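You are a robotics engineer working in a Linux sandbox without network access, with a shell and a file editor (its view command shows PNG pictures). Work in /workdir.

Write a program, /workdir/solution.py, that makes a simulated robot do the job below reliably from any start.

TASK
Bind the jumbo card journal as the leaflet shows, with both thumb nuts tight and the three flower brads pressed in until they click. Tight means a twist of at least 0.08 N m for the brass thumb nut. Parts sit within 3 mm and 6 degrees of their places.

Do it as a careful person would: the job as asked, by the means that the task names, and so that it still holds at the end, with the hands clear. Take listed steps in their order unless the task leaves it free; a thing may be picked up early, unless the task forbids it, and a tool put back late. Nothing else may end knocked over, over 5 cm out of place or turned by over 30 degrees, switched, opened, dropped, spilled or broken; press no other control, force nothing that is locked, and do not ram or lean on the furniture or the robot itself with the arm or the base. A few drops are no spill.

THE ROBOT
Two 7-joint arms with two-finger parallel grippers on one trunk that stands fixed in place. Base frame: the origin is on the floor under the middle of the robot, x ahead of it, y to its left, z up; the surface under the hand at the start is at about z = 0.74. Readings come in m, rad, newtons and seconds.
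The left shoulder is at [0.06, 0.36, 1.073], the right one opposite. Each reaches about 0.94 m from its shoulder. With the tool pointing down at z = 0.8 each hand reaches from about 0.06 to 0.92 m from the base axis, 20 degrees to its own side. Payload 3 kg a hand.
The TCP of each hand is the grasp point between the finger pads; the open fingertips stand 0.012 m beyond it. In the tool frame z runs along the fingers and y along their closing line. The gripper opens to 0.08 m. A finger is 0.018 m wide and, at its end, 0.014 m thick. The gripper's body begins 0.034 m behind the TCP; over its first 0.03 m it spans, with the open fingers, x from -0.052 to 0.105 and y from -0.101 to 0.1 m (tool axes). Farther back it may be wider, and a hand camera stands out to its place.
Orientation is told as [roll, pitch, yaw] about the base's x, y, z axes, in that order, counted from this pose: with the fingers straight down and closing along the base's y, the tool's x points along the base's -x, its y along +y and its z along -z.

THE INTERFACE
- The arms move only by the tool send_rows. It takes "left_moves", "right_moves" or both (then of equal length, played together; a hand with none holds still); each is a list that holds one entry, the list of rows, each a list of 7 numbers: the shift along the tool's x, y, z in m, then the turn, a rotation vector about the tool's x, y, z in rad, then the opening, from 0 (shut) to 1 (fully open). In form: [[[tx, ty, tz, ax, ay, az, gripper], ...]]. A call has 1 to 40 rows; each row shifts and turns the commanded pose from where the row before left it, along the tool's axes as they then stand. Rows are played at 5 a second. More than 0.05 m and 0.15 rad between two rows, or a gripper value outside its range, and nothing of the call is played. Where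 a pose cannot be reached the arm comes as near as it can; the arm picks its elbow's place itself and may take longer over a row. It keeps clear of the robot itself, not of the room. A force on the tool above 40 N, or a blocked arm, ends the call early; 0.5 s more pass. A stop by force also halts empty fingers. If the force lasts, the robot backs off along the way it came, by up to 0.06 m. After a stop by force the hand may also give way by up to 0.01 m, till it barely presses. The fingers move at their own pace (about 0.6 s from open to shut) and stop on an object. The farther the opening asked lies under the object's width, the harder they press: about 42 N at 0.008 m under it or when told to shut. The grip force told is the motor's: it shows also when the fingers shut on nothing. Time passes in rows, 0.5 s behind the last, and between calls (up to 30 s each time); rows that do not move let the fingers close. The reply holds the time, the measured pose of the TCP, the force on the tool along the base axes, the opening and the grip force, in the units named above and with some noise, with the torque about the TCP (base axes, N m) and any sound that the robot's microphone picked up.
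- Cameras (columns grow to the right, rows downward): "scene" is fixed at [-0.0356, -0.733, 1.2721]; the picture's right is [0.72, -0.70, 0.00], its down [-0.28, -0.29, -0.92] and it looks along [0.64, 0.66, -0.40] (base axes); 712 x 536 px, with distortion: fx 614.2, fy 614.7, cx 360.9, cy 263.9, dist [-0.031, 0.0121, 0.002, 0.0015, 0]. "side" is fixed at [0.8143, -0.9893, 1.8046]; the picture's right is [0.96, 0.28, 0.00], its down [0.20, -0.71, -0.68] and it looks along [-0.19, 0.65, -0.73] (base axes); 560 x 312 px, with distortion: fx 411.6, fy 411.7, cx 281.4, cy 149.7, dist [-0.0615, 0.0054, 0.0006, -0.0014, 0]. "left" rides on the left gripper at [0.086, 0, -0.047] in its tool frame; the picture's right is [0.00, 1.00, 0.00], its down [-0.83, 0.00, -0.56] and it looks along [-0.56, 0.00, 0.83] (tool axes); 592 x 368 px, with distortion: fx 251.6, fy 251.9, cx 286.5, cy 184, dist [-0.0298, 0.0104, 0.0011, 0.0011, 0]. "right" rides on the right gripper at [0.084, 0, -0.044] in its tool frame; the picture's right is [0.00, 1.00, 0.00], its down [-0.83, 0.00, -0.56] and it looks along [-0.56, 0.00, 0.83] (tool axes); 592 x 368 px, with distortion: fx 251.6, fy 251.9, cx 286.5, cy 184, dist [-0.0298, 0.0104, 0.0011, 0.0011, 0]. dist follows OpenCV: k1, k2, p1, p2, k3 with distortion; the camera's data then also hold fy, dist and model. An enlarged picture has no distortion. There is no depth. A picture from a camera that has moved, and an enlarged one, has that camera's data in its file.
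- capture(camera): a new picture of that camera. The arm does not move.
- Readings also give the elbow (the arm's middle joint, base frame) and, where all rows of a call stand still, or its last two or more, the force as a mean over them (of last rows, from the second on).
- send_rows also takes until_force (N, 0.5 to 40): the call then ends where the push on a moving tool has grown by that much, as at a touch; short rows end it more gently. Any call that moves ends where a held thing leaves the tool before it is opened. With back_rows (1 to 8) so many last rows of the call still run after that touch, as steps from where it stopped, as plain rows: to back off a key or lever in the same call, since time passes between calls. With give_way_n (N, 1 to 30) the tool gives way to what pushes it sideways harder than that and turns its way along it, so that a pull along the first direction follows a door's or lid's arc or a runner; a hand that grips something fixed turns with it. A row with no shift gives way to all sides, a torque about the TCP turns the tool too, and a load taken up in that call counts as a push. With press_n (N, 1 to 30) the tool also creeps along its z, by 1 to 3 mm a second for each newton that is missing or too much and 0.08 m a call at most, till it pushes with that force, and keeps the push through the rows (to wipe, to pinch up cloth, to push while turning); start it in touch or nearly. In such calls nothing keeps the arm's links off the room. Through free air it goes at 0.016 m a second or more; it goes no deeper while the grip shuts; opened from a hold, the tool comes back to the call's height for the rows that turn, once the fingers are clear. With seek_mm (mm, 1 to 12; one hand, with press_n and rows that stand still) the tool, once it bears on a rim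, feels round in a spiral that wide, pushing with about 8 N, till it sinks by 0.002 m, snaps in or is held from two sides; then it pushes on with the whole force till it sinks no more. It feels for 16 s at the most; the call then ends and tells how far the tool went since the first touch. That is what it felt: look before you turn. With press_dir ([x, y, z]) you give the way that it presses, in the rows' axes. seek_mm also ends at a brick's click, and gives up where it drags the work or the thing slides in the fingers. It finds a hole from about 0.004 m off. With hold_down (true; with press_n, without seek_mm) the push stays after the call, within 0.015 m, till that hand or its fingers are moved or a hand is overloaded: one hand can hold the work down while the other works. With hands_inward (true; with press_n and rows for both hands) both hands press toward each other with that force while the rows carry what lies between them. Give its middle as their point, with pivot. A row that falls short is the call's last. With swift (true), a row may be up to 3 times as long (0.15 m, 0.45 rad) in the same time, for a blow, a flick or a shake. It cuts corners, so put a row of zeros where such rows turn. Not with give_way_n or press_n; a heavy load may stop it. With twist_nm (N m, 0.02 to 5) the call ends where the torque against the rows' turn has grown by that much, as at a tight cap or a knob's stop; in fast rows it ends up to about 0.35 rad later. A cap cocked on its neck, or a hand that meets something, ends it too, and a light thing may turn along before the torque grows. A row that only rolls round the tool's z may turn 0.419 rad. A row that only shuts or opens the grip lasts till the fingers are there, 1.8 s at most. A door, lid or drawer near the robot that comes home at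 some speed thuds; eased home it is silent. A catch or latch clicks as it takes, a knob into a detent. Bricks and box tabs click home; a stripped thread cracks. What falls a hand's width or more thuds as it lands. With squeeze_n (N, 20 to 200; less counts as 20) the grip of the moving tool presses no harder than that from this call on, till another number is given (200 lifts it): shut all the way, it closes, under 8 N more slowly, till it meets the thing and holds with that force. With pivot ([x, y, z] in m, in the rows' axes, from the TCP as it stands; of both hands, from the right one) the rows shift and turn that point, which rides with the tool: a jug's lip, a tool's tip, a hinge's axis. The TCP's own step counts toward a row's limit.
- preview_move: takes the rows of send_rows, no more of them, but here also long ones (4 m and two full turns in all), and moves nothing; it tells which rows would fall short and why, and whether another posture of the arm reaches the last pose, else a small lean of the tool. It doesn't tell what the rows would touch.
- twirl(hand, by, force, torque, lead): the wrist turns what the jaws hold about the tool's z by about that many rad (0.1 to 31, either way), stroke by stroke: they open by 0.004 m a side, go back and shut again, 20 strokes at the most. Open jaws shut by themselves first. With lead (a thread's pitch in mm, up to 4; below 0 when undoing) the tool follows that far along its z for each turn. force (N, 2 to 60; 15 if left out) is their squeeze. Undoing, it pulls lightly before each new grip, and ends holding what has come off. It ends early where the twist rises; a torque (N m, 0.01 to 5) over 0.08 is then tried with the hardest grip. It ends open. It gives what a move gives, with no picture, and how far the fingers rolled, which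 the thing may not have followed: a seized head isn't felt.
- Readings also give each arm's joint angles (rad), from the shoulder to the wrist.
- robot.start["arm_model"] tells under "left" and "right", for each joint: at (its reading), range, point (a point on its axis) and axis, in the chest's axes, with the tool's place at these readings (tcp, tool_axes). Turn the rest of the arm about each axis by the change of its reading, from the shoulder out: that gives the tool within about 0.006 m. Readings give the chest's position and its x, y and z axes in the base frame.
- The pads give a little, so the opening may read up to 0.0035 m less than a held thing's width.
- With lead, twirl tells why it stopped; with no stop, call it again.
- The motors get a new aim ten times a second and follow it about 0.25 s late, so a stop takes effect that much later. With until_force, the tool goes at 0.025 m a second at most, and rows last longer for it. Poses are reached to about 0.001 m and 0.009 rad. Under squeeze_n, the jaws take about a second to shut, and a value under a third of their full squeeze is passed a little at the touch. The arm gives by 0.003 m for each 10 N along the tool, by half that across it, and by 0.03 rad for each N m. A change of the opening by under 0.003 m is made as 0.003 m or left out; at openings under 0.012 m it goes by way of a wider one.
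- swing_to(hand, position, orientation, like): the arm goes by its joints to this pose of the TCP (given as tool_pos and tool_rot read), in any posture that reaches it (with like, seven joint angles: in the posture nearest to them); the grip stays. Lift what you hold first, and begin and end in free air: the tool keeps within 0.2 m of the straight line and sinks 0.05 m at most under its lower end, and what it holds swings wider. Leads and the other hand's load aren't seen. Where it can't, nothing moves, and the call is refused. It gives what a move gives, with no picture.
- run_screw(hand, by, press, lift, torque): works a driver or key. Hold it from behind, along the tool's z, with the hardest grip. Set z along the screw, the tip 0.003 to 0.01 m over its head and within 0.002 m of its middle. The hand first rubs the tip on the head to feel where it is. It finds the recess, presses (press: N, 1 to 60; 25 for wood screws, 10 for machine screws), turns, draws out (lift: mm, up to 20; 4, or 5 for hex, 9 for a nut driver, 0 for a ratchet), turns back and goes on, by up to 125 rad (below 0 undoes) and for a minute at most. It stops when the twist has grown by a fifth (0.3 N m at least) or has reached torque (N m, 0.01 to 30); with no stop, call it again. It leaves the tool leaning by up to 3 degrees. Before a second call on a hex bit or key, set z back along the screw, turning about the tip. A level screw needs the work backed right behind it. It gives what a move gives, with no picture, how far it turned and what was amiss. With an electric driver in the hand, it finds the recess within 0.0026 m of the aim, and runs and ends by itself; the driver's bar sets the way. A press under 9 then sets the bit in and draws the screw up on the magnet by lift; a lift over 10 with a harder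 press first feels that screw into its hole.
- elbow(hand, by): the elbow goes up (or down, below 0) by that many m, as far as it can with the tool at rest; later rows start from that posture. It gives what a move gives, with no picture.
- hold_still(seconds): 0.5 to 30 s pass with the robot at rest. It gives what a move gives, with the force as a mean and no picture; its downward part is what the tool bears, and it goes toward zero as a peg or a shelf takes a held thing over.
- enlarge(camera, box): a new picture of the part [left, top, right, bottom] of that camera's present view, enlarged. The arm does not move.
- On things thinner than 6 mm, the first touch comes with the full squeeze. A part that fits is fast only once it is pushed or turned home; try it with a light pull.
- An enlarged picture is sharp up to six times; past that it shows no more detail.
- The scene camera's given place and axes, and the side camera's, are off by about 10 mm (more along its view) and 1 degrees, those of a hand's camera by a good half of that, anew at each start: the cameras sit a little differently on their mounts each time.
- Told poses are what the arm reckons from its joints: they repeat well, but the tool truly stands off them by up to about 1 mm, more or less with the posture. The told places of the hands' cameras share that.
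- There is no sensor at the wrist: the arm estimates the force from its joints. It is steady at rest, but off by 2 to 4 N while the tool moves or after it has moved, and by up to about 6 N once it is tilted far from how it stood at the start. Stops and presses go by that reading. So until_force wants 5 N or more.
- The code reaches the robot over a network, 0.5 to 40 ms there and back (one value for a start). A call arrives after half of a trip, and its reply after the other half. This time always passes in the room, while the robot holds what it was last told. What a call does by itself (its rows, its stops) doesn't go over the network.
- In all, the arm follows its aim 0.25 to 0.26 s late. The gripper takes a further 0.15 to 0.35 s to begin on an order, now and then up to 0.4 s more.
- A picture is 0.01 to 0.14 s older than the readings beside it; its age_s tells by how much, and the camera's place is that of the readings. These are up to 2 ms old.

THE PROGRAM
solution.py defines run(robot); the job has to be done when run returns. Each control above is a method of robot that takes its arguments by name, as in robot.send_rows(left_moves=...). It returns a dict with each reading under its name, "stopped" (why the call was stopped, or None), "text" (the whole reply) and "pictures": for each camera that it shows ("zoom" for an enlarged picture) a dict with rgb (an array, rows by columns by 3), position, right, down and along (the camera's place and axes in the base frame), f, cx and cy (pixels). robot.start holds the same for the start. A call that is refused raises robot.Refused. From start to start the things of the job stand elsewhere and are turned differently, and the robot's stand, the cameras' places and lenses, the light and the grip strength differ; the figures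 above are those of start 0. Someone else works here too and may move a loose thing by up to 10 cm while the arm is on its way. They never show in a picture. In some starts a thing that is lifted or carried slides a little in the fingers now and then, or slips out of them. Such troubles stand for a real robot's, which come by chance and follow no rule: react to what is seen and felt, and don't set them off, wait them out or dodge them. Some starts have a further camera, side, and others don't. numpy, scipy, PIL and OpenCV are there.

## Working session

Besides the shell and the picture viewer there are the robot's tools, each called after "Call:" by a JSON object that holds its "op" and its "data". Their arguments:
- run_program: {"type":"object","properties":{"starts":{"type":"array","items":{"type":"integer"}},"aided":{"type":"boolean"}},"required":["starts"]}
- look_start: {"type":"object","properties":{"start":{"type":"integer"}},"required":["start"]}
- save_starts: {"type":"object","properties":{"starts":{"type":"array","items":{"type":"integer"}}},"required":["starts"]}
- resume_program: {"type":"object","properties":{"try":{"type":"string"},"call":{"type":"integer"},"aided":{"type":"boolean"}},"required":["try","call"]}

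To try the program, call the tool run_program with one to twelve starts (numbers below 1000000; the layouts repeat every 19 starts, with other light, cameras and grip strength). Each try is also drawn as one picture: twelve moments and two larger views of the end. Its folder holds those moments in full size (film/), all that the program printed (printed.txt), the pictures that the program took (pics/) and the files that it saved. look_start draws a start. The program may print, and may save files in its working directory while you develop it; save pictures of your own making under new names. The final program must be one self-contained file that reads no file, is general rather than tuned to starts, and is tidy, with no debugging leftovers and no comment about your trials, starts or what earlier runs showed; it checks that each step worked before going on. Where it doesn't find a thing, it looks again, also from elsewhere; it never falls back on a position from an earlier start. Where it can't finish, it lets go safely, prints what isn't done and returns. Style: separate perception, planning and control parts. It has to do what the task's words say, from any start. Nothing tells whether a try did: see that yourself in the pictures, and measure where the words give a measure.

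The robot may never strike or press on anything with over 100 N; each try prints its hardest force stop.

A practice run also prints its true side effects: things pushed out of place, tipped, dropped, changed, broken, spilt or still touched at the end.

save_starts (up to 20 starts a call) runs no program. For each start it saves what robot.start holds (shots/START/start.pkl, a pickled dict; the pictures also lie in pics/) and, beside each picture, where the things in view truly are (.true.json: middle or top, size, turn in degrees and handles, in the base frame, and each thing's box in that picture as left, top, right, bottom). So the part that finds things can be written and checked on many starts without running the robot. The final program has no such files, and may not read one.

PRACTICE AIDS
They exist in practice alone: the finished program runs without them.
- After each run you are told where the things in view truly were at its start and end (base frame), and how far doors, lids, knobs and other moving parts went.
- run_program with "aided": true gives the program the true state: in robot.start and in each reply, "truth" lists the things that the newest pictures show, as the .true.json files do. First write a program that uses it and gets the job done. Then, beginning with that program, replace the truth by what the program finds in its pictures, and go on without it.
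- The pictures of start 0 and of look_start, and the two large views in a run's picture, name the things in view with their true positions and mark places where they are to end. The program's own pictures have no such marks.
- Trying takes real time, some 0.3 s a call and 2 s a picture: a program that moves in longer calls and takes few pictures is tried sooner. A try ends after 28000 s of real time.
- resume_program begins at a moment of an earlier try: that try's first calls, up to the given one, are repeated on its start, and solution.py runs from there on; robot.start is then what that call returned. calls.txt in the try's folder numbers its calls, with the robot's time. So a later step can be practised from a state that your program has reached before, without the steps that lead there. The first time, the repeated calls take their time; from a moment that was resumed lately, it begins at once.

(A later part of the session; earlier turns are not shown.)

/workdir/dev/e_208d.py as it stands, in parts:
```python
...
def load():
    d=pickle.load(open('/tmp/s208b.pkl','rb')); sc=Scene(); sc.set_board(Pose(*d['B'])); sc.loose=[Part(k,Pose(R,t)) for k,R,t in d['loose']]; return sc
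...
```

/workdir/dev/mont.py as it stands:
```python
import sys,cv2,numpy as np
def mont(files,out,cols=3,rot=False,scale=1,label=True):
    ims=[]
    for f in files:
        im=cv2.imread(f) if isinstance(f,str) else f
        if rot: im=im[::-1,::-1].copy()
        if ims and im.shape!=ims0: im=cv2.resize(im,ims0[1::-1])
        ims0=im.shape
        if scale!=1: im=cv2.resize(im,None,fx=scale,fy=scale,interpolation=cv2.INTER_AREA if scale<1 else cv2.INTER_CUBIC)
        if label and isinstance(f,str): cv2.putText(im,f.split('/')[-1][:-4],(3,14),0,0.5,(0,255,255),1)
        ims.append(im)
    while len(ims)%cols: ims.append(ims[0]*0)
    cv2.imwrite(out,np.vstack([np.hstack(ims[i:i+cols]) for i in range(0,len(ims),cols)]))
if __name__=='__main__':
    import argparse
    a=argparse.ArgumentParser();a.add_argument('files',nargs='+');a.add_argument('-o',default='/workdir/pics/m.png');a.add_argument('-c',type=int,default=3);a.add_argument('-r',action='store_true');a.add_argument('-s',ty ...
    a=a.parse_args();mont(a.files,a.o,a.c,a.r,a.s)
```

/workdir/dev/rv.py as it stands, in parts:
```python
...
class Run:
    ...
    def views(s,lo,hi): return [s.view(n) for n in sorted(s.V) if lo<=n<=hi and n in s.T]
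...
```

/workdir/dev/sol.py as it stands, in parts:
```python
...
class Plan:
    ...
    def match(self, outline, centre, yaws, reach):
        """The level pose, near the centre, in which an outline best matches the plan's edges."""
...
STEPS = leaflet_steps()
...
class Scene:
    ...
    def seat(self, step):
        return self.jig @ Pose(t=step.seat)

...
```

Call:
{"op": "run_program", "data": {"starts": [220,222,223,224,225,226,227,229,231,235,236,237]}}

```text
start 220: the program ran to its end; ended at 1351 s after 1050 calls; force stops 0; side effects: none; picture: runs/023_start220/film.png
truly, at the start (base frame, m): brown spacer bead middle [0.608, -0.12, 0.754], turned -80.0 degrees; brown spacer bead middle [0.454, -0.261, 0.744], turned -111.0 degrees; green fern page middle [0.593, 0.115, 0.755], turned -90.0 degrees; white spacer bead middle [0.803, -0.058, 0.754], turned 80.0 degrees; white spacer bead middle [0.474, 0.078, 0.744], turned 95.0 degrees; pink aster page middle [0.707, 0.338, 0.755], turned 172.0 degrees; brown spacer bead middle [0.824, -0.385, 0.744], turned 36.0 degrees; brown spacer bead middle [0.422, -0.135, 0.744], turned 86.0 degrees; yellow daisy page middle [0.499, 0.272, 0.754], turned 144.0 degrees; white spacer bead middle [0.754, -0.004, 0.754], turned 171.0 degrees; white spacer bead middle [0.518, 0.01, 0.754], turned -115.0 degrees; blue finch page middle [0.746, 0.172, 0.755], turned 177.0 degrees; brown spacer bead middle [0.579, 0.004, 0.754], turned 95.0 degrees; brown spacer bead middle [0.381, -0.246, 0.744], turned -74.0 degrees; front cover middle [0.737, -0.18, 0.764], turned -90.0 degrees; brass thumb nut middle [0.712, -0.359, 0.757], turned 93.0 degrees
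truly, at the end (base frame, m): brown spacer bead middle [0.702, 0.013, 0.757], turned -111.0 degrees; green fern page middle [0.665, -0.03, 0.767], turned -90.0 degrees; white spacer bead middle [0.629, 0.013, 0.788], turned 80.0 degrees; white spacer bead middle [0.629, 0.013, 0.767], turned 138.0 degrees; pink aster page middle [0.665, -0.03, 0.777], turned -90.0 degrees; brown spacer bead middle [0.629, 0.013, 0.757], turned 162.0 degrees; yellow daisy page middle [0.664, -0.029, 0.787], turned -90.0 degrees; white spacer bead middle [0.701, 0.013, 0.788], turned 27.0 degrees; white spacer bead middle [0.701, 0.013, 0.767], turned -176.0 degrees; blue finch page middle [0.666, -0.03, 0.798], turned -89.0 degrees; brown spacer bead middle [0.701, 0.013, 0.799], turned 109.0 degrees; front cover middle [0.666, -0.029, 0.809], turned -90.0 degrees; brass thumb nut middle [0.629, 0.013, 0.814], turned 78.0 degrees; brass thumb nut middle [0.701, 0.012, 0.814], turned -71.0 degrees; flower brad middle [0.625, -0.016, 0.806], turned 125.0 degrees; flower brad middle [0.625, -0.041, 0.806], turned 53.0 degrees
brown bead: it no longer lies where it was seen.
brown bead: it no longer lies where it was seen.
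The journal is bound: both nuts are tight and the three brads have clicked.

start 222: the program ran to its end; ended at 1397 s after 1098 calls; force stops 0; side effects: none; picture: runs/023_start222/film.png
truly, at the start (base frame, m): brown spacer bead middle [0.809, 0.029, 0.754], turned 12.0 degrees; brown spacer bead middle [0.582, -0.218, 0.754], turned 5.0 degrees; green fern page middle [0.593, 0.165, 0.755], turned -90.0 degrees; white spacer bead middle [0.615, -0.172, 0.754], turned 85.0 degrees; white spacer bead middle [0.557, 0.035, 0.754], turned 157.0 degrees; pink aster page middle [0.73, 0.357, 0.755], turned 89.0 degrees; brown spacer bead middle [0.655, -0.303, 0.754], turned 26.0 degrees; brown spacer bead middle [0.47, 0.04, 0.744], turned -52.0 degrees; yellow daisy page middle [0.593, 0.3, 0.755], turned -90.0 degrees; white spacer bead middle [0.788, -0.013, 0.754], turned 57.0 degrees; white spacer bead middle [0.502, 0.17, 0.744], turned -82.0 degrees; blue finch page middle [0.737, 0.165, 0.755], turned -90.0 degrees; brown spacer bead middle [0.453, -0.231, 0.744], turned 20.0 degrees; brown spacer bead middle [0.373, -0.111, 0.744], turned 103.0 degrees; front cover middle [0.737, -0.13, 0.764], turned -90.0 degrees; brass thumb nut middle [0.789, -0.29, 0.757], turned 8.0 degrees
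truly, at the end (base frame, m): brown spacer bead middle [0.63, 0.063, 0.799], turned 163.0 degrees; brown spacer bead middle [0.63, 0.063, 0.757], turned 12.0 degrees; green fern page middle [0.665, 0.02, 0.767], turned -90.0 degrees; white spacer bead middle [0.702, 0.063, 0.788], turned 54.0 degrees; white spacer bead middle [0.702, 0.063, 0.767], turned 112.0 degrees; pink aster page middle [0.665, 0.02, 0.777], turned -90.0 degrees; brown spacer bead middle [0.701, 0.063, 0.757], turned -60.0 degrees; yellow daisy page middle [0.667, 0.021, 0.787], turned -90.0 degrees; white spacer bead middle [0.63, 0.063, 0.788], turned 127.0 degrees; white spacer bead middle [0.63, 0.063, 0.767], turned -112.0 degrees; blue finch page middle [0.667, 0.021, 0.798], turned -90.0 degrees; brown spacer bead middle [0.63, 0.063, 0.778], turned 175.0 degrees; front cover middle [0.665, 0.021, 0.809], turned -90.0 degrees; brass thumb nut middle [0.702, 0.063, 0.814], turned -6.0 degrees; brass thumb nut middle [0.63, 0.063, 0.814], turned -137.0 degrees; flower brad middle [0.624, 0.01, 0.806], turned -175.0 degrees
brown bead: it no longer lies where it was seen.
front cover: it slipped out of the fingers.
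brad: it no longer lies where it was seen.
The journal is bound: both nuts are tight and the three brads have clicked.

start 223: the program ran to its end; ended at 1324 s after 1043 calls; force stops 0; side effects: none; picture: runs/023_start223/film.png
truly, at the start (base frame, m): brown spacer bead middle [0.863, -0.064, 0.754], turned 115.0 degrees; brown spacer bead middle [0.512, -0.034, 0.744], turned -78.0 degrees; green fern page middle [0.643, 0.115, 0.755], turned -90.0 degrees; white spacer bead middle [0.837, -0.012, 0.754], turned 2.0 degrees; white spacer bead middle [0.466, -0.217, 0.744], turned -148.0 degrees; pink aster page middle [0.856, 0.321, 0.755], turned -85.0 degrees; brown spacer bead middle [0.788, -0.324, 0.754], turned -173.0 degrees; brown spacer bead middle [0.61, -0.223, 0.754], turned 104.0 degrees; yellow daisy page middle [0.55, 0.289, 0.754], turned -55.0 degrees; white spacer bead middle [0.818, -0.043, 0.754], turned -176.0 degrees; white spacer bead middle [0.511, -0.087, 0.744], turned 28.0 degrees; blue finch page middle [0.787, 0.115, 0.755], turned -90.0 degrees; brown spacer bead middle [0.521, -0.175, 0.744], turned 149.0 degrees; brown spacer bead middle [0.388, -0.152, 0.744], turned 38.0 degrees; front cover middle [0.787, -0.18, 0.764], turned -90.0 degrees; brass thumb nut middle [0.695, -0.398, 0.757], turned -108.0 degrees
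truly, at the end (base frame, m): brown spacer bead middle [0.68, 0.013, 0.799], turned 11.0 degrees; brown spacer bead middle [0.752, 0.013, 0.757], turned -19.0 degrees; green fern page middle [0.716, -0.028, 0.767], turned -90.0 degrees; white spacer bead middle [0.679, 0.013, 0.767], turned -78.0 degrees; white spacer bead middle [0.68, 0.013, 0.788], turned -73.0 degrees; pink aster page middle [0.716, -0.029, 0.777], turned -90.0 degrees; brown spacer bead middle [0.752, 0.013, 0.799], turned 173.0 degrees; brown spacer bead middle [0.752, 0.014, 0.778], turned 72.0 degrees; yellow daisy page middle [0.716, -0.029, 0.787], turned -90.0 degrees; white spacer bead middle [0.752, 0.013, 0.788], turned -142.0 degrees; white spacer bead middle [0.752, 0.013, 0.767], turned 82.0 degrees; blue finch page middle [0.716, -0.029, 0.798], turned -90.0 degrees; brown spacer bead middle [0.68, 0.013, 0.757], turned -144.0 degrees; brown spacer bead middle [0.68, 0.014, 0.778], turned 113.0 degrees; front cover middle [0.716, -0.028, 0.809], turned -90.0 degrees; brass thumb nut middle [0.68, 0.013, 0.814], turned -127.0 degrees
The journal is bound: both nuts are tight and the three brads have clicked.

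start 224: the program ran to its end; ended at 1425 s after 1172 calls; force stops 0; side effects: none; picture: runs/023_start224/film.png
truly, at the start (base frame, m): brown spacer bead middle [0.735, -0.03, 0.754], turned -90.0 degrees; brown spacer bead middle [0.623, -0.329, 0.744], turned -43.0 degrees; green fern page middle [0.693, 0.215, 0.755], turned -90.0 degrees; white spacer bead middle [0.735, -0.114, 0.754], turned -90.0 degrees; white spacer bead middle [0.691, -0.21, 0.754], turned 22.0 degrees; pink aster page middle [0.923, 0.386, 0.754], turned -19.0 degrees; brown spacer bead middle [0.899, -0.2, 0.754], turned -48.0 degrees; brown spacer bead middle [0.579, 0.095, 0.744], turned -69.0 degrees; yellow daisy page middle [0.682, 0.407, 0.755], turned -4.0 degrees; white spacer bead middle [0.892, 0.137, 0.754], turned -101.0 degrees; white spacer bead middle [0.527, -0.002, 0.744], turned -164.0 degrees; blue finch page middle [0.837, 0.215, 0.755], turned -90.0 degrees; brown spacer bead middle [0.576, -0.02, 0.744], turned 138.0 degrees; brown spacer bead middle [0.452, -0.113, 0.744], turned 36.0 degrees; front cover middle [0.837, -0.08, 0.764], turned -90.0 degrees; brass thumb nut middle [0.846, -0.171, 0.757], turned 163.0 degrees
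truly, at the end (base frame, m): brown spacer bead middle [0.802, 0.112, 0.757], turned -37.0 degrees; brown spacer bead middle [0.802, 0.113, 0.799], turned 39.0 degrees; green fern page middle [0.766, 0.071, 0.767], turned -90.0 degrees; white spacer bead middle [0.802, 0.113, 0.788], turned -61.0 degrees; white spacer bead middle [0.73, 0.113, 0.788], turned 6.0 degrees; pink aster page middle [0.766, 0.07, 0.777], turned -90.0 degrees; brown spacer bead middle [0.73, 0.113, 0.799], turned 37.0 degrees; brown spacer bead middle [0.73, 0.113, 0.757], turned -23.0 degrees; yellow daisy page middle [0.767, 0.071, 0.787], turned -90.0 degrees; white spacer bead middle [0.802, 0.113, 0.767], turned -59.0 degrees; white spacer bead middle [0.73, 0.113, 0.767], turned -121.0 degrees; blue finch page middle [0.767, 0.071, 0.798], turned -90.0 degrees; brown spacer bead middle [0.802, 0.113, 0.778], turned -169.0 degrees; brown spacer bead middle [0.73, 0.113, 0.778], turned 112.0 degrees; front cover middle [0.765, 0.071, 0.809], turned -90.0 degrees; brass thumb nut middle [0.802, 0.113, 0.814], turned -99.0 degrees
brown bead: it does not go into its place.
The journal is bound: both nuts are tight and the three brads have clicked.

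start 225: the program ran to its end; ended at 1575 s after 1296 calls; force stops 0; side effects: none; picture: runs/023_start225/film.png
truly, at the start (base frame, m): brown spacer bead middle [0.821, 0.19, 0.754], turned -41.0 degrees; brown spacer bead middle [0.499, 0.125, 0.744], turned 88.0 degrees; green fern page middle [0.557, 0.292, 0.754], turned 18.0 degrees; white spacer bead middle [0.685, -0.064, 0.754], turned -90.0 degrees; white spacer bead middle [0.554, 0.041, 0.747], turned 92.0 degrees; pink aster page middle [0.847, 0.457, 0.755], turned 16.0 degrees; brown spacer bead middle [0.86, -0.244, 0.754], turned -165.0 degrees; brown spacer bead middle [0.554, 0.184, 0.747], turned 88.0 degrees; yellow daisy page middle [0.637, 0.486, 0.755], turned 7.0 degrees; white spacer bead middle [0.861, 0.09, 0.754], turned 157.0 degrees; white spacer bead middle [0.518, -0.012, 0.744], turned -85.0 degrees; blue finch page middle [0.787, 0.265, 0.755], turned -90.0 degrees; brown spacer bead middle [0.635, -0.261, 0.744], turned -49.0 degrees; brown spacer bead middle [0.624, 0.168, 0.754], turned 63.0 degrees; front cover middle [0.787, -0.03, 0.764], turned -90.0 degrees; brass thumb nut middle [0.806, -0.164, 0.757], turned 141.0 degrees
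truly, at the end (base frame, m): brown spacer bead middle [0.751, 0.164, 0.757], turned -37.0 degrees; brown spacer bead middle [0.751, 0.163, 0.778], turned 143.0 degrees; green fern page middle [0.716, 0.121, 0.767], turned -89.0 degrees; white spacer bead middle [0.751, 0.164, 0.767], turned -38.0 degrees; white spacer bead middle [0.68, 0.163, 0.788], turned -13.0 degrees; pink aster page middle [0.716, 0.121, 0.777], turned -89.0 degrees; brown spacer bead middle [0.751, 0.163, 0.799], turned -157.0 degrees; brown spacer bead middle [0.68, 0.163, 0.799], turned 35.0 degrees; yellow daisy page middle [0.716, 0.121, 0.787], turned -89.0 degrees; white spacer bead middle [0.752, 0.164, 0.788], turned -84.0 degrees; white spacer bead middle [0.68, 0.163, 0.767], turned 6.0 degrees; blue finch page middle [0.716, 0.121, 0.798], turned -90.0 degrees; brown spacer bead middle [0.68, 0.163, 0.778], turned -91.0 degrees; brown spacer bead middle [0.68, 0.163, 0.757], turned 54.0 degrees; front cover middle [0.714, 0.121, 0.809], turned -90.0 degrees; brass thumb nut middle [0.751, 0.163, 0.814], turned -173.0 degrees
white bead: it slipped out of the fingers.
nut: it slipped out of the fingers.
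The journal is bound: both nuts are tight and the three brads have clicked.

start 226: the program ran to its end; ended at 1390 s after 991 calls; force stops 0; side effects: none; picture: runs/023_start226/film.png
truly, at the start (base frame, m): brown spacer bead middle [0.802, 0.022, 0.754], turned 3.0 degrees; brown spacer bead middle [0.529, 0.033, 0.754], turned 163.0 degrees; green fern page middle [0.543, 0.213, 0.755], turned -84.0 degrees; white spacer bead middle [0.632, -0.067, 0.754], turned 149.0 degrees; white spacer bead middle [0.603, -0.276, 0.754], turned 133.0 degrees; pink aster page middle [0.746, 0.322, 0.755], turned 171.0 degrees; brown spacer bead middle [0.673, -0.212, 0.754], turned -36.0 degrees; brown spacer bead middle [0.475, 0.024, 0.744], turned -130.0 degrees; yellow daisy page middle [0.524, 0.369, 0.755], turned 46.0 degrees; white spacer bead middle [0.763, -0.02, 0.754], turned 65.0 degrees; white spacer bead middle [0.517, -0.105, 0.754], turned 176.0 degrees; blue finch page middle [0.737, 0.165, 0.755], turned -90.0 degrees; brown spacer bead middle [0.579, -0.232, 0.754], turned 35.0 degrees; brown spacer bead middle [0.452, -0.017, 0.744], turned 79.0 degrees; front cover middle [0.737, -0.13, 0.764], turned -90.0 degrees; brass thumb nut middle [0.631, -0.208, 0.757], turned -1.0 degrees
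truly, at the end (base frame, m): brown spacer bead middle [0.63, 0.063, 0.799], turned 173.0 degrees; brown spacer bead middle [0.701, 0.062, 0.757], turned 115.0 degrees; green fern page middle [0.666, 0.02, 0.767], turned -90.0 degrees; white spacer bead middle [0.701, 0.062, 0.767], turned 118.0 degrees; white spacer bead middle [0.701, 0.063, 0.788], turned 115.0 degrees; pink aster page middle [0.665, 0.02, 0.777], turned -91.0 degrees; brown spacer bead middle [0.63, 0.063, 0.778], turned -23.0 degrees; brown spacer bead middle [0.629, 0.063, 0.757], turned -86.0 degrees; yellow daisy page middle [0.665, 0.021, 0.787], turned -90.0 degrees; white spacer bead middle [0.63, 0.063, 0.788], turned 111.0 degrees; white spacer bead middle [0.629, 0.063, 0.767], turned -100.0 degrees; blue finch page middle [0.665, 0.02, 0.798], turned -91.0 degrees; brown spacer bead middle [0.701, 0.062, 0.799], turned 50.0 degrees; brown spacer bead middle [0.701, 0.062, 0.778], turned 129.0 degrees; front cover middle [0.665, 0.02, 0.809], turned -90.0 degrees; brass thumb nut middle [0.701, 0.062, 0.814], turned -16.0 degrees
The journal is bound: both nuts are tight and the three brads have clicked.

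start 227: the program ran to its end; ended at 1326 s after 1093 calls; force stops 0; side effects: none; picture: runs/023_start227/film.png
truly, at the start (base frame, m): brown spacer bead middle [0.839, -0.104, 0.754], turned -83.0 degrees; brown spacer bead middle [0.603, -0.217, 0.754], turned -3.0 degrees; green fern page middle [0.643, 0.115, 0.755], turned -90.0 degrees; white spacer bead middle [0.81, -0.041, 0.754], turned -38.0 degrees; white spacer bead middle [0.599, -0.043, 0.754], turned -48.0 degrees; pink aster page middle [0.823, 0.282, 0.755], turned -164.0 degrees; brown spacer bead middle [0.824, -0.373, 0.754], turned 53.0 degrees; brown spacer bead middle [0.555, 0.183, 0.744], turned 125.0 degrees; yellow daisy page middle [0.59, 0.314, 0.755], turned -90.0 degrees; white spacer bead middle [0.702, -0.202, 0.754], turned -2.0 degrees; white spacer bead middle [0.457, -0.168, 0.744], turned -125.0 degrees; blue finch page middle [0.787, 0.115, 0.755], turned -90.0 degrees; brown spacer bead middle [0.627, -0.28, 0.754], turned -104.0 degrees; brown spacer bead middle [0.516, -0.185, 0.744], turned -63.0 degrees; front cover middle [0.787, -0.18, 0.764], turned -90.0 degrees; brass thumb nut middle [0.706, -0.275, 0.757], turned 172.0 degrees
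truly, at the end (base frame, m): brown spacer bead middle [0.751, 0.013, 0.778], turned -133.0 degrees; brown spacer bead middle [0.679, 0.013, 0.757], turned -36.0 degrees; green fern page middle [0.715, -0.03, 0.767], turned -91.0 degrees; white spacer bead middle [0.68, 0.013, 0.767], turned 1.0 degrees; white spacer bead middle [0.751, 0.013, 0.767], turned 11.0 degrees; pink aster page middle [0.715, -0.029, 0.777], turned -90.0 degrees; brown spacer bead middle [0.68, 0.014, 0.799], turned 52.0 degrees; brown spacer bead middle [0.751, 0.013, 0.757], turned 94.0 degrees; yellow daisy page middle [0.715, -0.029, 0.787], turned -90.0 degrees; white spacer bead middle [0.751, 0.013, 0.788], turned 3.0 degrees; white spacer bead middle [0.68, 0.014, 0.788], turned -53.0 degrees; blue finch page middle [0.715, -0.029, 0.798], turned -90.0 degrees; brown spacer bead middle [0.752, 0.013, 0.799], turned -103.0 degrees; brown spacer bead middle [0.679, 0.013, 0.778], turned -3.0 degrees; front cover middle [0.715, -0.03, 0.809], turned -90.0 degrees; brass thumb nut middle [0.751, 0.013, 0.814], turned 142.0 degrees
brown bead: it slipped out of the fingers.
blue page: it slipped out of the fingers.
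nut: it slipped out of the fingers.
The journal is bound: both nuts are tight and the three brads have clicked.

start 229: the program ran to its end; ended at 1237 s after 1038 calls; force stops 0; side effects: none; picture: runs/023_start229/film.png
truly, at the start (base frame, m): brown spacer bead middle [0.748, -0.236, 0.754], turned 104.0 degrees; brown spacer bead middle [0.602, -0.236, 0.744], turned -122.0 degrees; green fern page middle [0.612, 0.035, 0.755], turned 174.0 degrees; white spacer bead middle [0.716, -0.267, 0.754], turned -15.0 degrees; white spacer bead middle [0.616, -0.172, 0.754], turned -163.0 degrees; pink aster page middle [0.832, 0.244, 0.755], turned 12.0 degrees; brown spacer bead middle [0.77, -0.438, 0.754], turned 116.0 degrees; brown spacer bead middle [0.477, -0.198, 0.744], turned 144.0 degrees; yellow daisy page middle [0.638, 0.211, 0.755], turned -130.0 degrees; white spacer bead middle [0.725, 0.003, 0.754], turned -82.0 degrees; white spacer bead middle [0.567, -0.403, 0.744], turned 168.0 degrees; blue finch page middle [0.837, 0.065, 0.755], turned -90.0 degrees; brown spacer bead middle [0.521, -0.032, 0.744], turned -17.0 degrees; brown spacer bead middle [0.675, -0.117, 0.754], turned -157.0 degrees; front cover middle [0.837, -0.23, 0.764], turned -90.0 degrees; brass thumb nut middle [0.723, -0.462, 0.75], turned -1.0 degrees
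truly, at the end (base frame, m): brown spacer bead middle [0.729, -0.037, 0.757], turned 120.0 degrees; brown spacer bead middle [0.73, -0.038, 0.778], turned -92.0 degrees; green fern page middle [0.765, -0.08, 0.767], turned -90.0 degrees; white spacer bead middle [0.801, -0.037, 0.788], turned -85.0 degrees; white spacer bead middle [0.729, -0.038, 0.767], turned 168.0 degrees; pink aster page middle [0.766, -0.08, 0.777], turned -90.0 degrees; brown spacer bead middle [0.73, -0.037, 0.799], turned 114.0 degrees; brown spacer bead middle [0.801, -0.037, 0.799], turned 85.0 degrees; yellow daisy page middle [0.766, -0.08, 0.787], turned -90.0 degrees; white spacer bead middle [0.802, -0.037, 0.767], turned -157.0 degrees; white spacer bead middle [0.73, -0.038, 0.788], turned 168.0 degrees; blue finch page middle [0.766, -0.08, 0.798], turned -89.0 degrees; brown spacer bead middle [0.801, -0.037, 0.778], turned -78.0 degrees; brown spacer bead middle [0.801, -0.037, 0.757], turned -142.0 degrees; front cover middle [0.765, -0.079, 0.809], turned -90.0 degrees; brass thumb nut middle [0.729, -0.037, 0.814], turned -125.0 degrees
The journal is bound: both nuts are tight and the three brads have clicked.

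start 231: the program ran to its end; ended at 1390 s after 1120 calls; force stops 0; side effects: none; picture: runs/023_start231/film.png
truly, at the start (base frame, m): brown spacer bead middle [0.681, 0.1, 0.754], turned 103.0 degrees; brown spacer bead middle [0.527, -0.1, 0.744], turned -166.0 degrees; green fern page middle [0.558, 0.155, 0.754], turned 15.0 degrees; white spacer bead middle [0.805, -0.093, 0.754], turned 94.0 degrees; white spacer bead middle [0.395, -0.337, 0.744], turned 141.0 degrees; pink aster page middle [0.873, 0.321, 0.754], turned -146.0 degrees; brown spacer bead middle [0.702, -0.334, 0.754], turned 176.0 degrees; brown spacer bead middle [0.493, -0.012, 0.744], turned -180.0 degrees; yellow daisy page middle [0.609, 0.327, 0.755], turned 26.0 degrees; white spacer bead middle [0.881, -0.083, 0.744], turned -154.0 degrees; white spacer bead middle [0.627, -0.184, 0.754], turned 85.0 degrees; blue finch page middle [0.787, 0.115, 0.755], turned -90.0 degrees; brown spacer bead middle [0.451, -0.352, 0.744], turned -21.0 degrees; brown spacer bead middle [0.424, -0.073, 0.744], turned -2.0 degrees; front cover middle [0.787, -0.18, 0.764], turned -90.0 degrees; brass thumb nut middle [0.819, -0.357, 0.757], turned -21.0 degrees
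truly, at the end (base frame, m): brown spacer bead middle [0.751, 0.013, 0.757], turned 147.0 degrees; brown spacer bead middle [0.752, 0.013, 0.778], turned -100.0 degrees; green fern page middle [0.716, -0.03, 0.767], turned -91.0 degrees; white spacer bead middle [0.752, 0.013, 0.767], turned -143.0 degrees; white spacer bead middle [0.752, 0.013, 0.788], turned 141.0 degrees; pink aster page middle [0.716, -0.029, 0.777], turned -91.0 degrees; brown spacer bead middle [0.752, 0.013, 0.799], turned -174.0 degrees; brown spacer bead middle [0.679, 0.014, 0.757], turned -118.0 degrees; yellow daisy page middle [0.715, -0.029, 0.787], turned -90.0 degrees; white spacer bead middle [0.68, 0.013, 0.788], turned 125.0 degrees; white spacer bead middle [0.68, 0.013, 0.767], turned 53.0 degrees; blue finch page middle [0.715, -0.029, 0.798], turned -90.0 degrees; brown spacer bead middle [0.68, 0.013, 0.799], turned -37.0 degrees; brown spacer bead middle [0.68, 0.013, 0.778], turned 87.0 degrees; front cover middle [0.715, -0.029, 0.809], turned -90.0 degrees; brass thumb nut middle [0.751, 0.013, 0.814], turned -81.0 degrees
white bead: it slipped out of the fingers.
The journal is bound: both nuts are tight and the three brads have clicked.

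start 235: the program ran to its end; ended at 1451 s after 1163 calls; force stops 0; side effects: none; picture: runs/023_start235/film.png
truly, at the start (base frame, m): brown spacer bead middle [0.813, -0.111, 0.754], turned 55.0 degrees; brown spacer bead middle [0.446, -0.404, 0.744], turned 1.0 degrees; green fern page middle [0.631, 0.06, 0.755], turned -173.0 degrees; white spacer bead middle [0.833, -0.044, 0.754], turned 92.0 degrees; white spacer bead middle [0.397, -0.3, 0.744], turned -142.0 degrees; pink aster page middle [0.856, 0.235, 0.755], turned -150.0 degrees; brown spacer bead middle [0.83, -0.314, 0.754], turned -15.0 degrees; brown spacer bead middle [0.554, -0.082, 0.744], turned -40.0 degrees; yellow daisy page middle [0.578, 0.244, 0.755], turned 21.0 degrees; white spacer bead middle [0.854, -0.126, 0.754], turned 20.0 degrees; white spacer bead middle [0.494, 0.031, 0.744], turned -130.0 degrees; blue finch page middle [0.787, 0.065, 0.755], turned -90.0 degrees; brown spacer bead middle [0.568, -0.463, 0.744], turned 136.0 degrees; brown spacer bead middle [0.477, -0.04, 0.744], turned -163.0 degrees; front cover middle [0.787, -0.23, 0.764], turned -90.0 degrees; brass thumb nut middle [0.876, -0.369, 0.749], turned 165.0 degrees
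truly, at the end (base frame, m): brown spacer bead middle [0.752, -0.037, 0.757], turned 67.0 degrees; brown spacer bead middle [0.68, -0.037, 0.799], turned -11.0 degrees; green fern page middle [0.716, -0.079, 0.767], turned -90.0 degrees; white spacer bead middle [0.68, -0.037, 0.767], turned 30.0 degrees; white spacer bead middle [0.751, -0.036, 0.788], turned -154.0 degrees; pink aster page middle [0.716, -0.079, 0.777], turned -90.0 degrees; brown spacer bead middle [0.68, -0.036, 0.778], turned -10.0 degrees; brown spacer bead middle [0.68, -0.037, 0.757], turned -8.0 degrees; yellow daisy page middle [0.716, -0.079, 0.787], turned -90.0 degrees; white spacer bead middle [0.68, -0.037, 0.788], turned 34.0 degrees; blue finch page middle [0.716, -0.079, 0.798], turned -90.0 degrees; brown spacer bead middle [0.751, -0.037, 0.799], turned 99.0 degrees; front cover middle [0.715, -0.08, 0.809], turned -90.0 degrees; brass thumb nut middle [0.751, -0.037, 0.814], turned -36.0 degrees; brass thumb nut middle [0.679, -0.037, 0.814], turned -128.0 degrees; flower brad middle [0.674, -0.066, 0.806], turned -44.0 degrees
The journal is bound: both nuts are tight and the three brads have clicked.

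start 236: the program ran to its end; ended at 1307 s after 1019 calls; force stops 0; side effects: none; picture: runs/023_start236/film.png
truly, at the start (base frame, m): brown spacer bead middle [0.802, 0.115, 0.754], turned -134.0 degrees; brown spacer bead middle [0.419, 0.152, 0.744], turned -61.0 degrees; green fern page middle [0.593, 0.265, 0.755], turned -90.0 degrees; white spacer bead middle [0.71, 0.045, 0.754], turned -87.0 degrees; white spacer bead middle [0.419, -0.091, 0.744], turned -10.0 degrees; pink aster page middle [0.784, 0.483, 0.755], turned 141.0 degrees; brown spacer bead middle [0.661, -0.162, 0.754], turned -128.0 degrees; brown spacer bead middle [0.576, 0.119, 0.754], turned 65.0 degrees; yellow daisy page middle [0.522, 0.44, 0.755], turned 47.0 degrees; white spacer bead middle [0.824, 0.058, 0.747], turned 94.0 degrees; white spacer bead middle [0.46, 0.081, 0.744], turned -44.0 degrees; blue finch page middle [0.737, 0.265, 0.755], turned -90.0 degrees; brown spacer bead middle [0.558, -0.058, 0.754], turned -177.0 degrees; brown spacer bead middle [0.43, 0.209, 0.744], turned 46.0 degrees; front cover middle [0.737, -0.03, 0.764], turned -90.0 degrees; brass thumb nut middle [0.727, -0.108, 0.757], turned -86.0 degrees
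truly, at the end (base frame, m): brown spacer bead middle [0.701, 0.163, 0.799], turned -130.0 degrees; brown spacer bead middle [0.629, 0.163, 0.778], turned 9.0 degrees; green fern page middle [0.665, 0.12, 0.767], turned -90.0 degrees; white spacer bead middle [0.701, 0.163, 0.767], turned -14.0 degrees; pink aster page middle [0.665, 0.121, 0.777], turned -90.0 degrees; brown spacer bead middle [0.63, 0.164, 0.757], turned 64.0 degrees; yellow daisy page middle [0.665, 0.121, 0.787], turned -90.0 degrees; white spacer bead middle [0.629, 0.164, 0.767], turned 150.0 degrees; white spacer bead middle [0.701, 0.163, 0.788], turned 7.0 degrees; blue finch page middle [0.665, 0.121, 0.798], turned -90.0 degrees; brown spacer bead middle [0.701, 0.163, 0.778], turned 97.0 degrees; front cover middle [0.666, 0.121, 0.809], turned -90.0 degrees; brass thumb nut middle [0.701, 0.163, 0.814], turned -55.0 degrees; brass thumb nut middle [0.629, 0.163, 0.814], turned -7.0 degrees; flower brad middle [0.625, 0.135, 0.806], turned -156.0 degrees; flower brad middle [0.625, 0.11, 0.806], turned -5.0 degrees
The journal is bound: both nuts are tight and the three brads have clicked.

start 237: the program ran to its end; ended at 1838 s after 1130 calls; force stops 0; side effects: none; picture: runs/023_start237/film.png
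truly, at the start (base frame, m): brown spacer bead middle [0.629, -0.094, 0.754], turned -76.0 degrees; brown spacer bead middle [0.56, 0.043, 0.754], turned 169.0 degrees; green fern page middle [0.593, 0.165, 0.755], turned -90.0 degrees; white spacer bead middle [0.759, 0.045, 0.754], turned 44.0 degrees; white spacer bead middle [0.384, -0.237, 0.744], turned -22.0 degrees; pink aster page middle [0.728, 0.327, 0.755], turned 83.0 degrees; brown spacer bead middle [0.691, -0.358, 0.748], turned -16.0 degrees; brown spacer bead middle [0.473, 0.047, 0.744], turned -50.0 degrees; yellow daisy page middle [0.569, 0.331, 0.755], turned -169.0 degrees; white spacer bead middle [0.623, -0.147, 0.754], turned 38.0 degrees; white spacer bead middle [0.502, 0.192, 0.747], turned -83.0 degrees; blue finch page middle [0.737, 0.165, 0.755], turned -90.0 degrees; brown spacer bead middle [0.571, -0.282, 0.754], turned -14.0 degrees; brown spacer bead middle [0.46, 0.008, 0.744], turned 54.0 degrees; front cover middle [0.737, -0.13, 0.764], turned -90.0 degrees; brass thumb nut middle [0.683, -0.238, 0.757], turned 33.0 degrees
truly, at the end (base frame, m): brown spacer bead middle [0.628, 0.063, 0.757], turned -4.0 degrees; brown spacer bead middle [0.701, 0.062, 0.757], turned -175.0 degrees; green fern page middle [0.665, 0.02, 0.767], turned -90.0 degrees; white spacer bead middle [0.701, 0.062, 0.767], turned 77.0 degrees; white spacer bead middle [0.701, 0.062, 0.788], turned -49.0 degrees; pink aster page middle [0.664, 0.02, 0.777], turned -90.0 degrees; brown spacer bead middle [0.629, 0.063, 0.799], turned 111.0 degrees; brown spacer bead middle [0.701, 0.062, 0.778], turned -5.0 degrees; yellow daisy page middle [0.664, 0.02, 0.787], turned -90.0 degrees; white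 spacer bead middle [0.629, 0.063, 0.767], turned 100.0 degrees; white spacer bead middle [0.629, 0.063, 0.788], turned -51.0 degrees; blue finch page middle [0.664, 0.021, 0.798], turned -90.0 degrees; brown spacer bead middle [0.629, 0.063, 0.778], turned 112.0 degrees; front cover middle [0.664, 0.02, 0.809], turned -90.0 degrees; brass thumb nut middle [0.701, 0.063, 0.814], turned 7.0 degrees; brass thumb nut middle [0.629, 0.063, 0.815], turned -179.0 degrees
brown bead: it does not go into its place.
front cover: it does not go into its place.
Stopped (a nut does not come tight). Not done: nut, brad, brad, brad.
```

```bash
cd /workdir; awk '/STEP 12/,0' runs/023_start237/log.txt | grep -v "  wind" | cut -c1-190 | head -150
```

```text
STEP 12 brown bead @666 t715 w17.3
 try [0.572, -0.282, 0.756] 0.5 R final [0, 0, 0] [0, 0, 30] c0.8 @666 t715 w17.3
  mark [0.2, 1.65, -0.6] s0.84/168 @679
  below [0.76, 0.33, -0.25] s0.88/78 @682
  shut 13.5 [0.14, 0.38, 0.85]
  inhand [-0.18, 0.08, 7.95] d [-0.18, 0.08, 0.45] [0.3, 0.4, -0.0] s1.00/55 @689
  inhand [-0.31, 0.06, 8.05] d [-0.14, -0.01, 0.1] [0.1, -0.3, -0.0] s1.00/55 @691
  lower True [0.03, 0.73, -0.71] [-1.5, -0.5, 0.0] gap 13.4
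  inhand [0.04, 0.08, 7.86] d [0.35, 0.02, -0.19] [-0.4, -0.6, 0.0] s0.95/54 @693
  lower False [0.13, 0.93, 2.49] [-2.5, -1.0, 5.2] gap 13.4
  inhand [-0.58, 0.05, 8.24] d [-0.62, -0.04, 0.38] [0.1, -0.1, -0.0] s0.99/56 @699
  inhand [-0.63, 0.04, 8.28] d [-0.05, -0.0, 0.04] [-0.2, -0.2, -0.0] s1.00/56 @701
  lower True [-0.26, 0.65, -0.05] [1.0, -0.5, 0.2] gap 13.4
  inhand [0.01, 0.09, 7.81] d [0.64, 0.05, -0.46] [-0.3, -0.0, -0.0] s0.97/55 @703
  lower False [0.24, 0.55, 1.95] [-1.2, -0.3, 5.0] gap 13.4
  inhand [-0.29, 0.07, 7.97] d [-0.3, -0.02, 0.16] [0.8, 0.9, -0.0] s1.00/55 @708
  inhand [-0.27, 0.08, 7.96] d [0.01, 0.0, -0.01] [0.0, 0.1, -0.0] s1.00/55 @710
  lower True [0.1, 0.34, -0.12] [-0.4, -0.9, -0.5] gap 13.4
  inhand [0.56, 0.11, 7.42] d [0.83, 0.04, -0.53] [0.0, 0.5, -0.0] s0.94/54 @712
  lower False [0.5, 0.54, 2.58] [-1.3, -1.6, 4.8] gap 13.4
  MISHAP it does not go into its place @714 t776 w20.3
  lower True [0.43, 0.5, 0.98] [-0.1, -1.5, 2.1] gap 13.4
 found brown bead [0.441, 0.001, 0.745] 0.3 @730
 try [0.441, 0.001, 0.745] 0.3 L final [0, 0, -90] [0, 0, -30] c0.5 @730 t793 w20.7
  mark [-0.29, 0.11, 0.17] s0.91/174 @744
  below [-0.93, -1.57, -0.76] s1.00/86 @747
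  shut 13.4 [0.13, -0.42, 0.12]
  inhand [-0.18, -0.11, 8.46] d [-0.18, -0.11, 0.21] [-0.1, 0.6, -0.0] s0.97/54 @753
  inhand [-0.1, -0.04, 8.38] d [0.08, 0.08, -0.09] [-0.3, -0.0, 0.0] s0.99/54 @755
  lower True [0.62, -0.97, -0.12] [-0.5, 0.0, 2.6] gap 13.4
  inhand [-0.56, -0.14, 8.71] d [-0.46, -0.11, 0.34] [0.5, -0.3, -0.0] s0.91/54 @757
  lower True [0.52, -0.27, -0.42] [0.7, 0.5, 2.7] gap 13.4
  seat [0.62, 0.28, -0.47] z 798.6 0.7 s0.97/79 @761
STEP 13 brown bead @761 t831 w21.7
 try [0.692, -0.357, 0.75] 49.1 R final [0, 42, -91] [0, -7, 45] c2.2 @761 t831 w21.7
  mark [0.05, 0.94, 1.0] s0.89/186 @773
  below [0.21, -0.39, 0.05] s0.98/86 @776
  shut 13.4 [0.53, -0.27, 1.78]
  inhand [1.01, -0.0, 10.69] d [-0.99, -0.0, 1.69] [0.5, 0.4, -0.0] s1.00/56 @782
  inhand [0.71, -0.0, 10.91] d [-0.29, -0.0, 0.22] [0.0, -0.6, -0.0] s1.00/56 @784
  lower True [0.35, 0.09, -0.88] [-1.6, -0.3, -0.3] gap 13.4
  inhand [1.55, 0.06, 10.31] d [0.83, 0.07, -0.59] [0.2, 1.2, -0.0] s0.96/55 @786
  lower True [0.45, 0.29, 0.42] [-1.7, -0.1, 2.5] gap 13.4
  seat [0.56, 0.01, 0.64] z 800.5 0.6 s0.99/79 @790
STEP 14 front cover @790 t871 w22.9
  lying [1.43, 1.11, 2.7] 0.2 s0.86/627 @799
 try [0.738, -0.129, 0.762] 0.2 R final [0, 0, 0] [0, 0, 0] c1.4 @799 t879 w23.1
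  mark [0.3, 1.89, -0.6] s0.85/144 @811
  mark [0.25, 1.77, 1.0] s0.92/150 @811
  below [0.11, 0.28, 0.54] s0.92/186 @815
  shut 39.3 [-0.19, 0.18, -0.38]
  inhand [-0.13, 8.17, 13.71] d [-0.14, 0.17, -0.24] [0.0, -0.1, -0.2] s0.91/278 @824
  inhand [-0.11, 8.17, 13.66] d [0.02, -0.0, -0.05] [0.1, 0.0, 0.0] s0.90/278 @828
  lower False [0.03, 0.52, 1.85] [-2.0, -0.8, 3.3] gap 39.3
  lower False [0.93, -0.08, 2.05] [-0.9, -0.2, 2.8] gap 39.3
  inhand [-0.11, 8.19, 13.69] d [0.0, 0.02, 0.02] [-0.0, 0.0, 0.0] s0.89/278 @836
  inhand [-0.16, 8.16, 13.7] d [-0.05, -0.02, 0.02] [-0.0, 0.0, 0.0] s0.88/278 @840
  lower False [0.57, 0.3, 2.0] [-0.6, -0.2, 1.7] gap 39.3
  lower False [0.47, -0.2, 1.8] [-0.7, -0.9, 2.0] gap 39.3
  inhand [-0.1, 8.18, 13.68] d [0.06, 0.02, -0.03] [0.0, 0.0, -0.0] s0.90/278 @848
  inhand [-0.21, 8.15, 13.73] d [-0.12, -0.03, 0.06] [-0.1, -0.0, 0.1] s0.91/280 @852
  lower False [0.22, 0.48, 1.66] [-1.0, -0.4, 3.0] gap 39.3
  lower False [0.82, -0.02, 1.86] [-0.3, -0.3, 2.5] gap 39.3
  MISHAP it does not go into its place @855 t947 w29.2
  lower False [0.75, -0.12, 1.66] [-1.9, -1.2, 1.7] gap 39.3
  guesses 4 [0.391, 0.0, 0.744] 0.2
  lying [-0.37, -0.06, 1.43] 0.1 s0.86/608 @871
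 try [0.39, -0.0, 0.743] 0.1 L final [0, 0, -42] [0, 0, -90] c0.8 @871 t965 w29.5
  mark [-0.31, 0.12, 0.42] s0.91/144 @887
  mark [-0.32, -0.21, 0.21] s0.94/144 @887
  below [-0.66, -1.35, -0.71] s0.84/217 @891
  shut 29.3 [0.24, -0.98, 0.37]
  inhand [8.76, -0.17, 14.43] d [0.76, -0.17, 0.47] [-0.3, -0.1, -0.1] s0.81/298 @899
  inhand [8.74, -0.2, 14.4] d [-0.01, -0.03, -0.03] [-0.0, 0.0, -0.0] s0.84/297 @903
  lower True [0.14, -0.61, 0.01] [0.3, -1.1, 1.9] gap 29.3
  inhand [8.72, -0.24, 14.39] d [-0.03, -0.03, -0.0] [-0.0, -0.0, -0.0] s0.80/297 @907
  lower True [0.14, -0.61, 0.01] [0.3, -1.3, 1.9] gap 29.3
  seat [-0.14, -0.64, -0.36] z 805.8 0.4 s0.87/209 @911
STEP 15 nut @911 t1003 w30.3
 try [0.684, -0.237, 0.758] 0.2 R final [0, 0, 60] [0, 0, 30] c0.2 @911 t1003 w30.3
  mark [0.17, 1.53, 1.0] s0.87/144 @923
  below [0.28, 0.31, -0.05] s0.96/102 @927
  shut 19.0 [-0.57, -0.27, -0.5]
  inhand [-0.71, 0.06, 6.35] d [-0.71, 0.06, -0.4] [0.3, 0.1, 0.0] s0.99/75 @933
  inhand [-0.62, 0.07, 6.3] d [0.09, 0.0, -0.05] [-0.0, -0.0, -0.0] s0.97/75 @935
  lower True [0.4, 0.37, 0.35] [-0.5, 0.6, 2.1] gap 19.0
  lower True [0.4, 0.37, 1.35] [-1.1, -0.1, 4.1] gap 19.0
  seat [-0.08, 0.16, 1.78] z 821.4 0.3 s0.91/102 @940
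  seat [-0.54, -0.69, 1.44] z 821.1 0.6 s0.49/311 @952
 found nut [0.7, 0.062, 0.819] 0.3 @963
  seat [-0.12, 0.29, -0.01] z 819.3 0.2 s0.91/101 @967
  seat [-0.04, 0.11, -2.69] z 816.7 0.3 s0.91/103 @976
  seat [0.42, -0.05, -2.08] z 814.6 0.4 s0.88/104 @984
   # 986 twirl {'hand': 'left', 'by': 9.42477796076938, 'lead': 0.8, 'torque': 0.2} {'stopped': 'the twist at the wrist rose to the torque asked for', 'fingers rolled': 0.035, 'strokes': 2}
  seat [0.36, 0.32, 0.37] z 814.9 0.2 s0.93/104 @988
STEP 16 nut @988 t1164 w48.4
 try [0.783, -0.3, 0.759] 0.1 R final [0, 0, 45] [0, 0, 45] c0.2 @988 t1164 w48.4
  mark [0.84, 1.46, 1.0] s0.89/144 @1000
  below [0.18, -0.06, 0.12] s0.96/103 @1004
  shut 20.2 [0.09, -0.19, 0.29]
  inhand [-0.61, -0.03, 7.28] d [-0.61, -0.03, 0.53] [0.0, -0.1, -0.0] s0.99/79 @1010
  inhand [-0.47, -0.02, 7.21] d [0.14, 0.0, -0.07] [0.0, 0.1, 0.0] s0.97/79 @1012
  lower True [0.34, -0.41, 0.54] [-1.4, 0.8, -0.9] gap 20.2
  lower True [0.34, -0.31, 1.44] [-1.7, 0.2, 1.6] gap 20.2
  seat [-0.23, -0.14, 1.48] z 821.1 0.2 s0.93/101 @1017
  seat [0.34, -0.42, -0.12] z 821.0 0.6 s0.91/103 @1021
  seat [-0.17, -0.07, -2.44] z 818.6 0.7 s0.95/100 @1030
  seat [0.33, -0.38, -2.09] z 816.5 0.6 s0.98/99 @1039
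  seat [-0.15, -0.22, 0.03] z 816.5 0.7 s0.98/101 @1046
   # 1052 twirl {'hand': 'right', 'by': 9.42477796076938, 'lead': 0.8, 'torque': 0.2} {'stopped': 'the twist at the wrist rose to the torque asked for', 'fingers rolled': 0.384, 'strokes': 2
  seat [-0.16, 0.23, -0.03] z 816.5 0.5 s0.92/101 @1054
   # 1056 twirl {'hand': 'right', 'by': -9.42477796076938, 'lead': -0.8} {'fingers rolled': -9.425, 'strokes': 5}
  seat [0.1, 0.13, 1.41] z 817.9 1.0 s0.91/102 @1059
  seat [0.1, 0.0, -1.74] z 816.2 0.5 s0.94/99 @1068
  seat [-0.06, 0.39, 0.15] z 816.3 0.5 s0.94/102 @1075
  seat [0.04, 0.36, 0.02] z 816.3 0.4 s0.98/102 @1082
   # 1088 twirl {'hand': 'right', 'by': 9.42477796076938, 'lead': 0.8, 'torque': 0.16} {'stopped': 'the twist at the wrist rose to the torque asked for', 'fingers rolled': 0.384, 'strokes': 
  seat [0.35, 0.58, 0.41] z 816.7 0.7 s0.94/101 @1090
   # 1092 twirl {'hand': 'right', 'by': -9.42477796076938, 'lead': -0.8} {'fingers rolled': -9.425, 'strokes': 4}
  seat [0.02, 0.5, 0.59] z 817.3 0.4 s0.95/102 @1095
  seat [0.27, -0.13, -1.03] z 816.3 0.5 s0.96/101 @1104
  seat [-0.06, 0.1, -0.01] z 816.3 0.5 s0.95/101 @1110
  seat [0.15, -0.0, -0.04] z 816.2 0.6 s0.95/102 @1117
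   # 1123 twirl {'hand': 'right', 'by': 9.42477796076938, 'lead': 0.8, 'torque': 0.13} {'stopped': 'the twist at the wrist rose to the torque asked for', 'fingers rolled': 0.384, 'strokes': 
  seat [-0.34, 0.21, 0.55] z 816.8 0.6 s0.92/101 @1125
   # 1127 twirl {'hand': 'right', 'by': -9.42477796076938, 'lead': -0.8} {'fingers rolled': -9.425, 'strokes': 5}
END @1130 t1838 w149.3
```

```bash
cd /workdir; cat > dev/e_zoff.py <<'EOF'
from rv import *
import re
rows=[]
for d in sorted(glob.glob('/workdir/runs/01[79]_*')+glob.glob('/workdir/runs/023_*')):
    V=pickle.load(open(d+'/views.pkl','rb')); m=pickle.load(open(d+'/state_0.pkl','rb'))['m']
    def hand(n):
        n=max(k for k in V if k<=n); return 'L' if np.allclose(V[n][5],m[1][1]) else 'R'
    D={h:{k:[] for k in('bead','seat','card','nut','hole')} for h in 'LR'}; step=None; lines=open(d+'/log.txt').readlines()
    for i,l in enumerate(lines):
        if l.startswith('STEP'): step=int(l.split()[1])
        if k:=re.match(r' found \w+ bead \[([-\d.]+), ([-\d.]+), ([\d.]+)\] ([\d.]+) @(\d+)',l):
            z=float(k[3])*1e3
            if float(k[4])<3 and z<758: D[hand(int(k[5]))]['bead'].append(z-(744.5 if z<749.5 else 754.5))
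        if (k:=re.match(r'\s+seat .* z ([\d.]+) [\d.]+ s([\d.]+)/\d+ @(\d+)',l)) and float(k[2])>0.7:
            h=hand(int(k[3])); z=float(k[1])
            if step<15: D[h]['seat' if 'bead' in STEPS[step].kind else 'card'].append(z-752.4-STEPS[step].seat[2]*1e3)
            elif step<17 and 'torque asked' in lines[i-1]: D[h]['nut'].append(z-814.4)
        if step and step>16 and (k:=re.match(r'\s+mark \[.*, ([-\d.]+)\] s([\d.]+)/\d+ @(\d+)',l)): D[hand(int(k[3]))]['hole'].append(float(k[1]))
    for h in 'LR':
        rows.append((d[-12:],h,[np.median(v) if v else np.nan for v in D[h].values()],[np.std(v) if len(v)>2 else np.nan for v in D[h].values()]))
rows.sort(key=lambda r:np.nanmean(r[2]))
print('bead seat card nut hole')
for r in rows[:7]+rows[-7:]: print(r[0],r[1],np.round(r[2],1))
A=np.array([r[2] for r in rows]); print('mean',np.nanmean(A,0).round(2),'sd',np.nanstd(A,0).round(2),'within',np.nanmedian([r[3] for r in rows],0).round(2))
print('sd of differences'); print(np.array([[np.nanstd(A[:,i]-A[:,j]) for j in range(5)] for i in range(5)]).round(2))
EOF
dev/py dev/e_zoff.py 2>/dev/null
```

```text
bead seat card nut hole
/017_start42 L [-1.5 -0.8 -1.3  nan -1. ]
019_start193 R [-0.5 -0.8 -1.  -0.6 -1. ]
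/017_start43 R [-0.5 -0.8 -1.  -0.5 -0.8]
/017_start46 L [-0.5 -0.6 -0.5 -0.5 -1. ]
/017_start41 R [ 0.5  0.  -0.2 -0.1 -0. ]
/017_start39 L [nan nan nan nan nan]
/017_start56 R [-0.5 -1.  -0.8 -0.7 -0.8]
023_start226 R [0.5 0.8 0.3 0.3 0.2]
019_start197 L [0.5 nan 0.5 nan nan]
023_start227 L [0.5 0.7 0.4 nan nan]
023_start224 R [0.5 1.1 0.7 nan 0.2]
023_start223 L [0.5 1.  0.5 nan nan]
023_start229 L [nan nan nan nan nan]
023_start237 R [0.5 2.  nan 2.3 nan]
mean [-0.12  0.06 -0.07 -0.01 -0.27] sd [0.51 0.55 0.44 0.52 0.41] within [0.35 0.51 0.18 0.12 0.21]
sd of differences
[[0.   0.48 0.38 0.51 0.42]
 [0.48 0.   0.31 0.31 0.43]
 [0.38 0.31 0.   0.28 0.36]
 [0.51 0.31 0.28 0.   0.32]
 [0.42 0.43 0.36 0.32 0.  ]]
```

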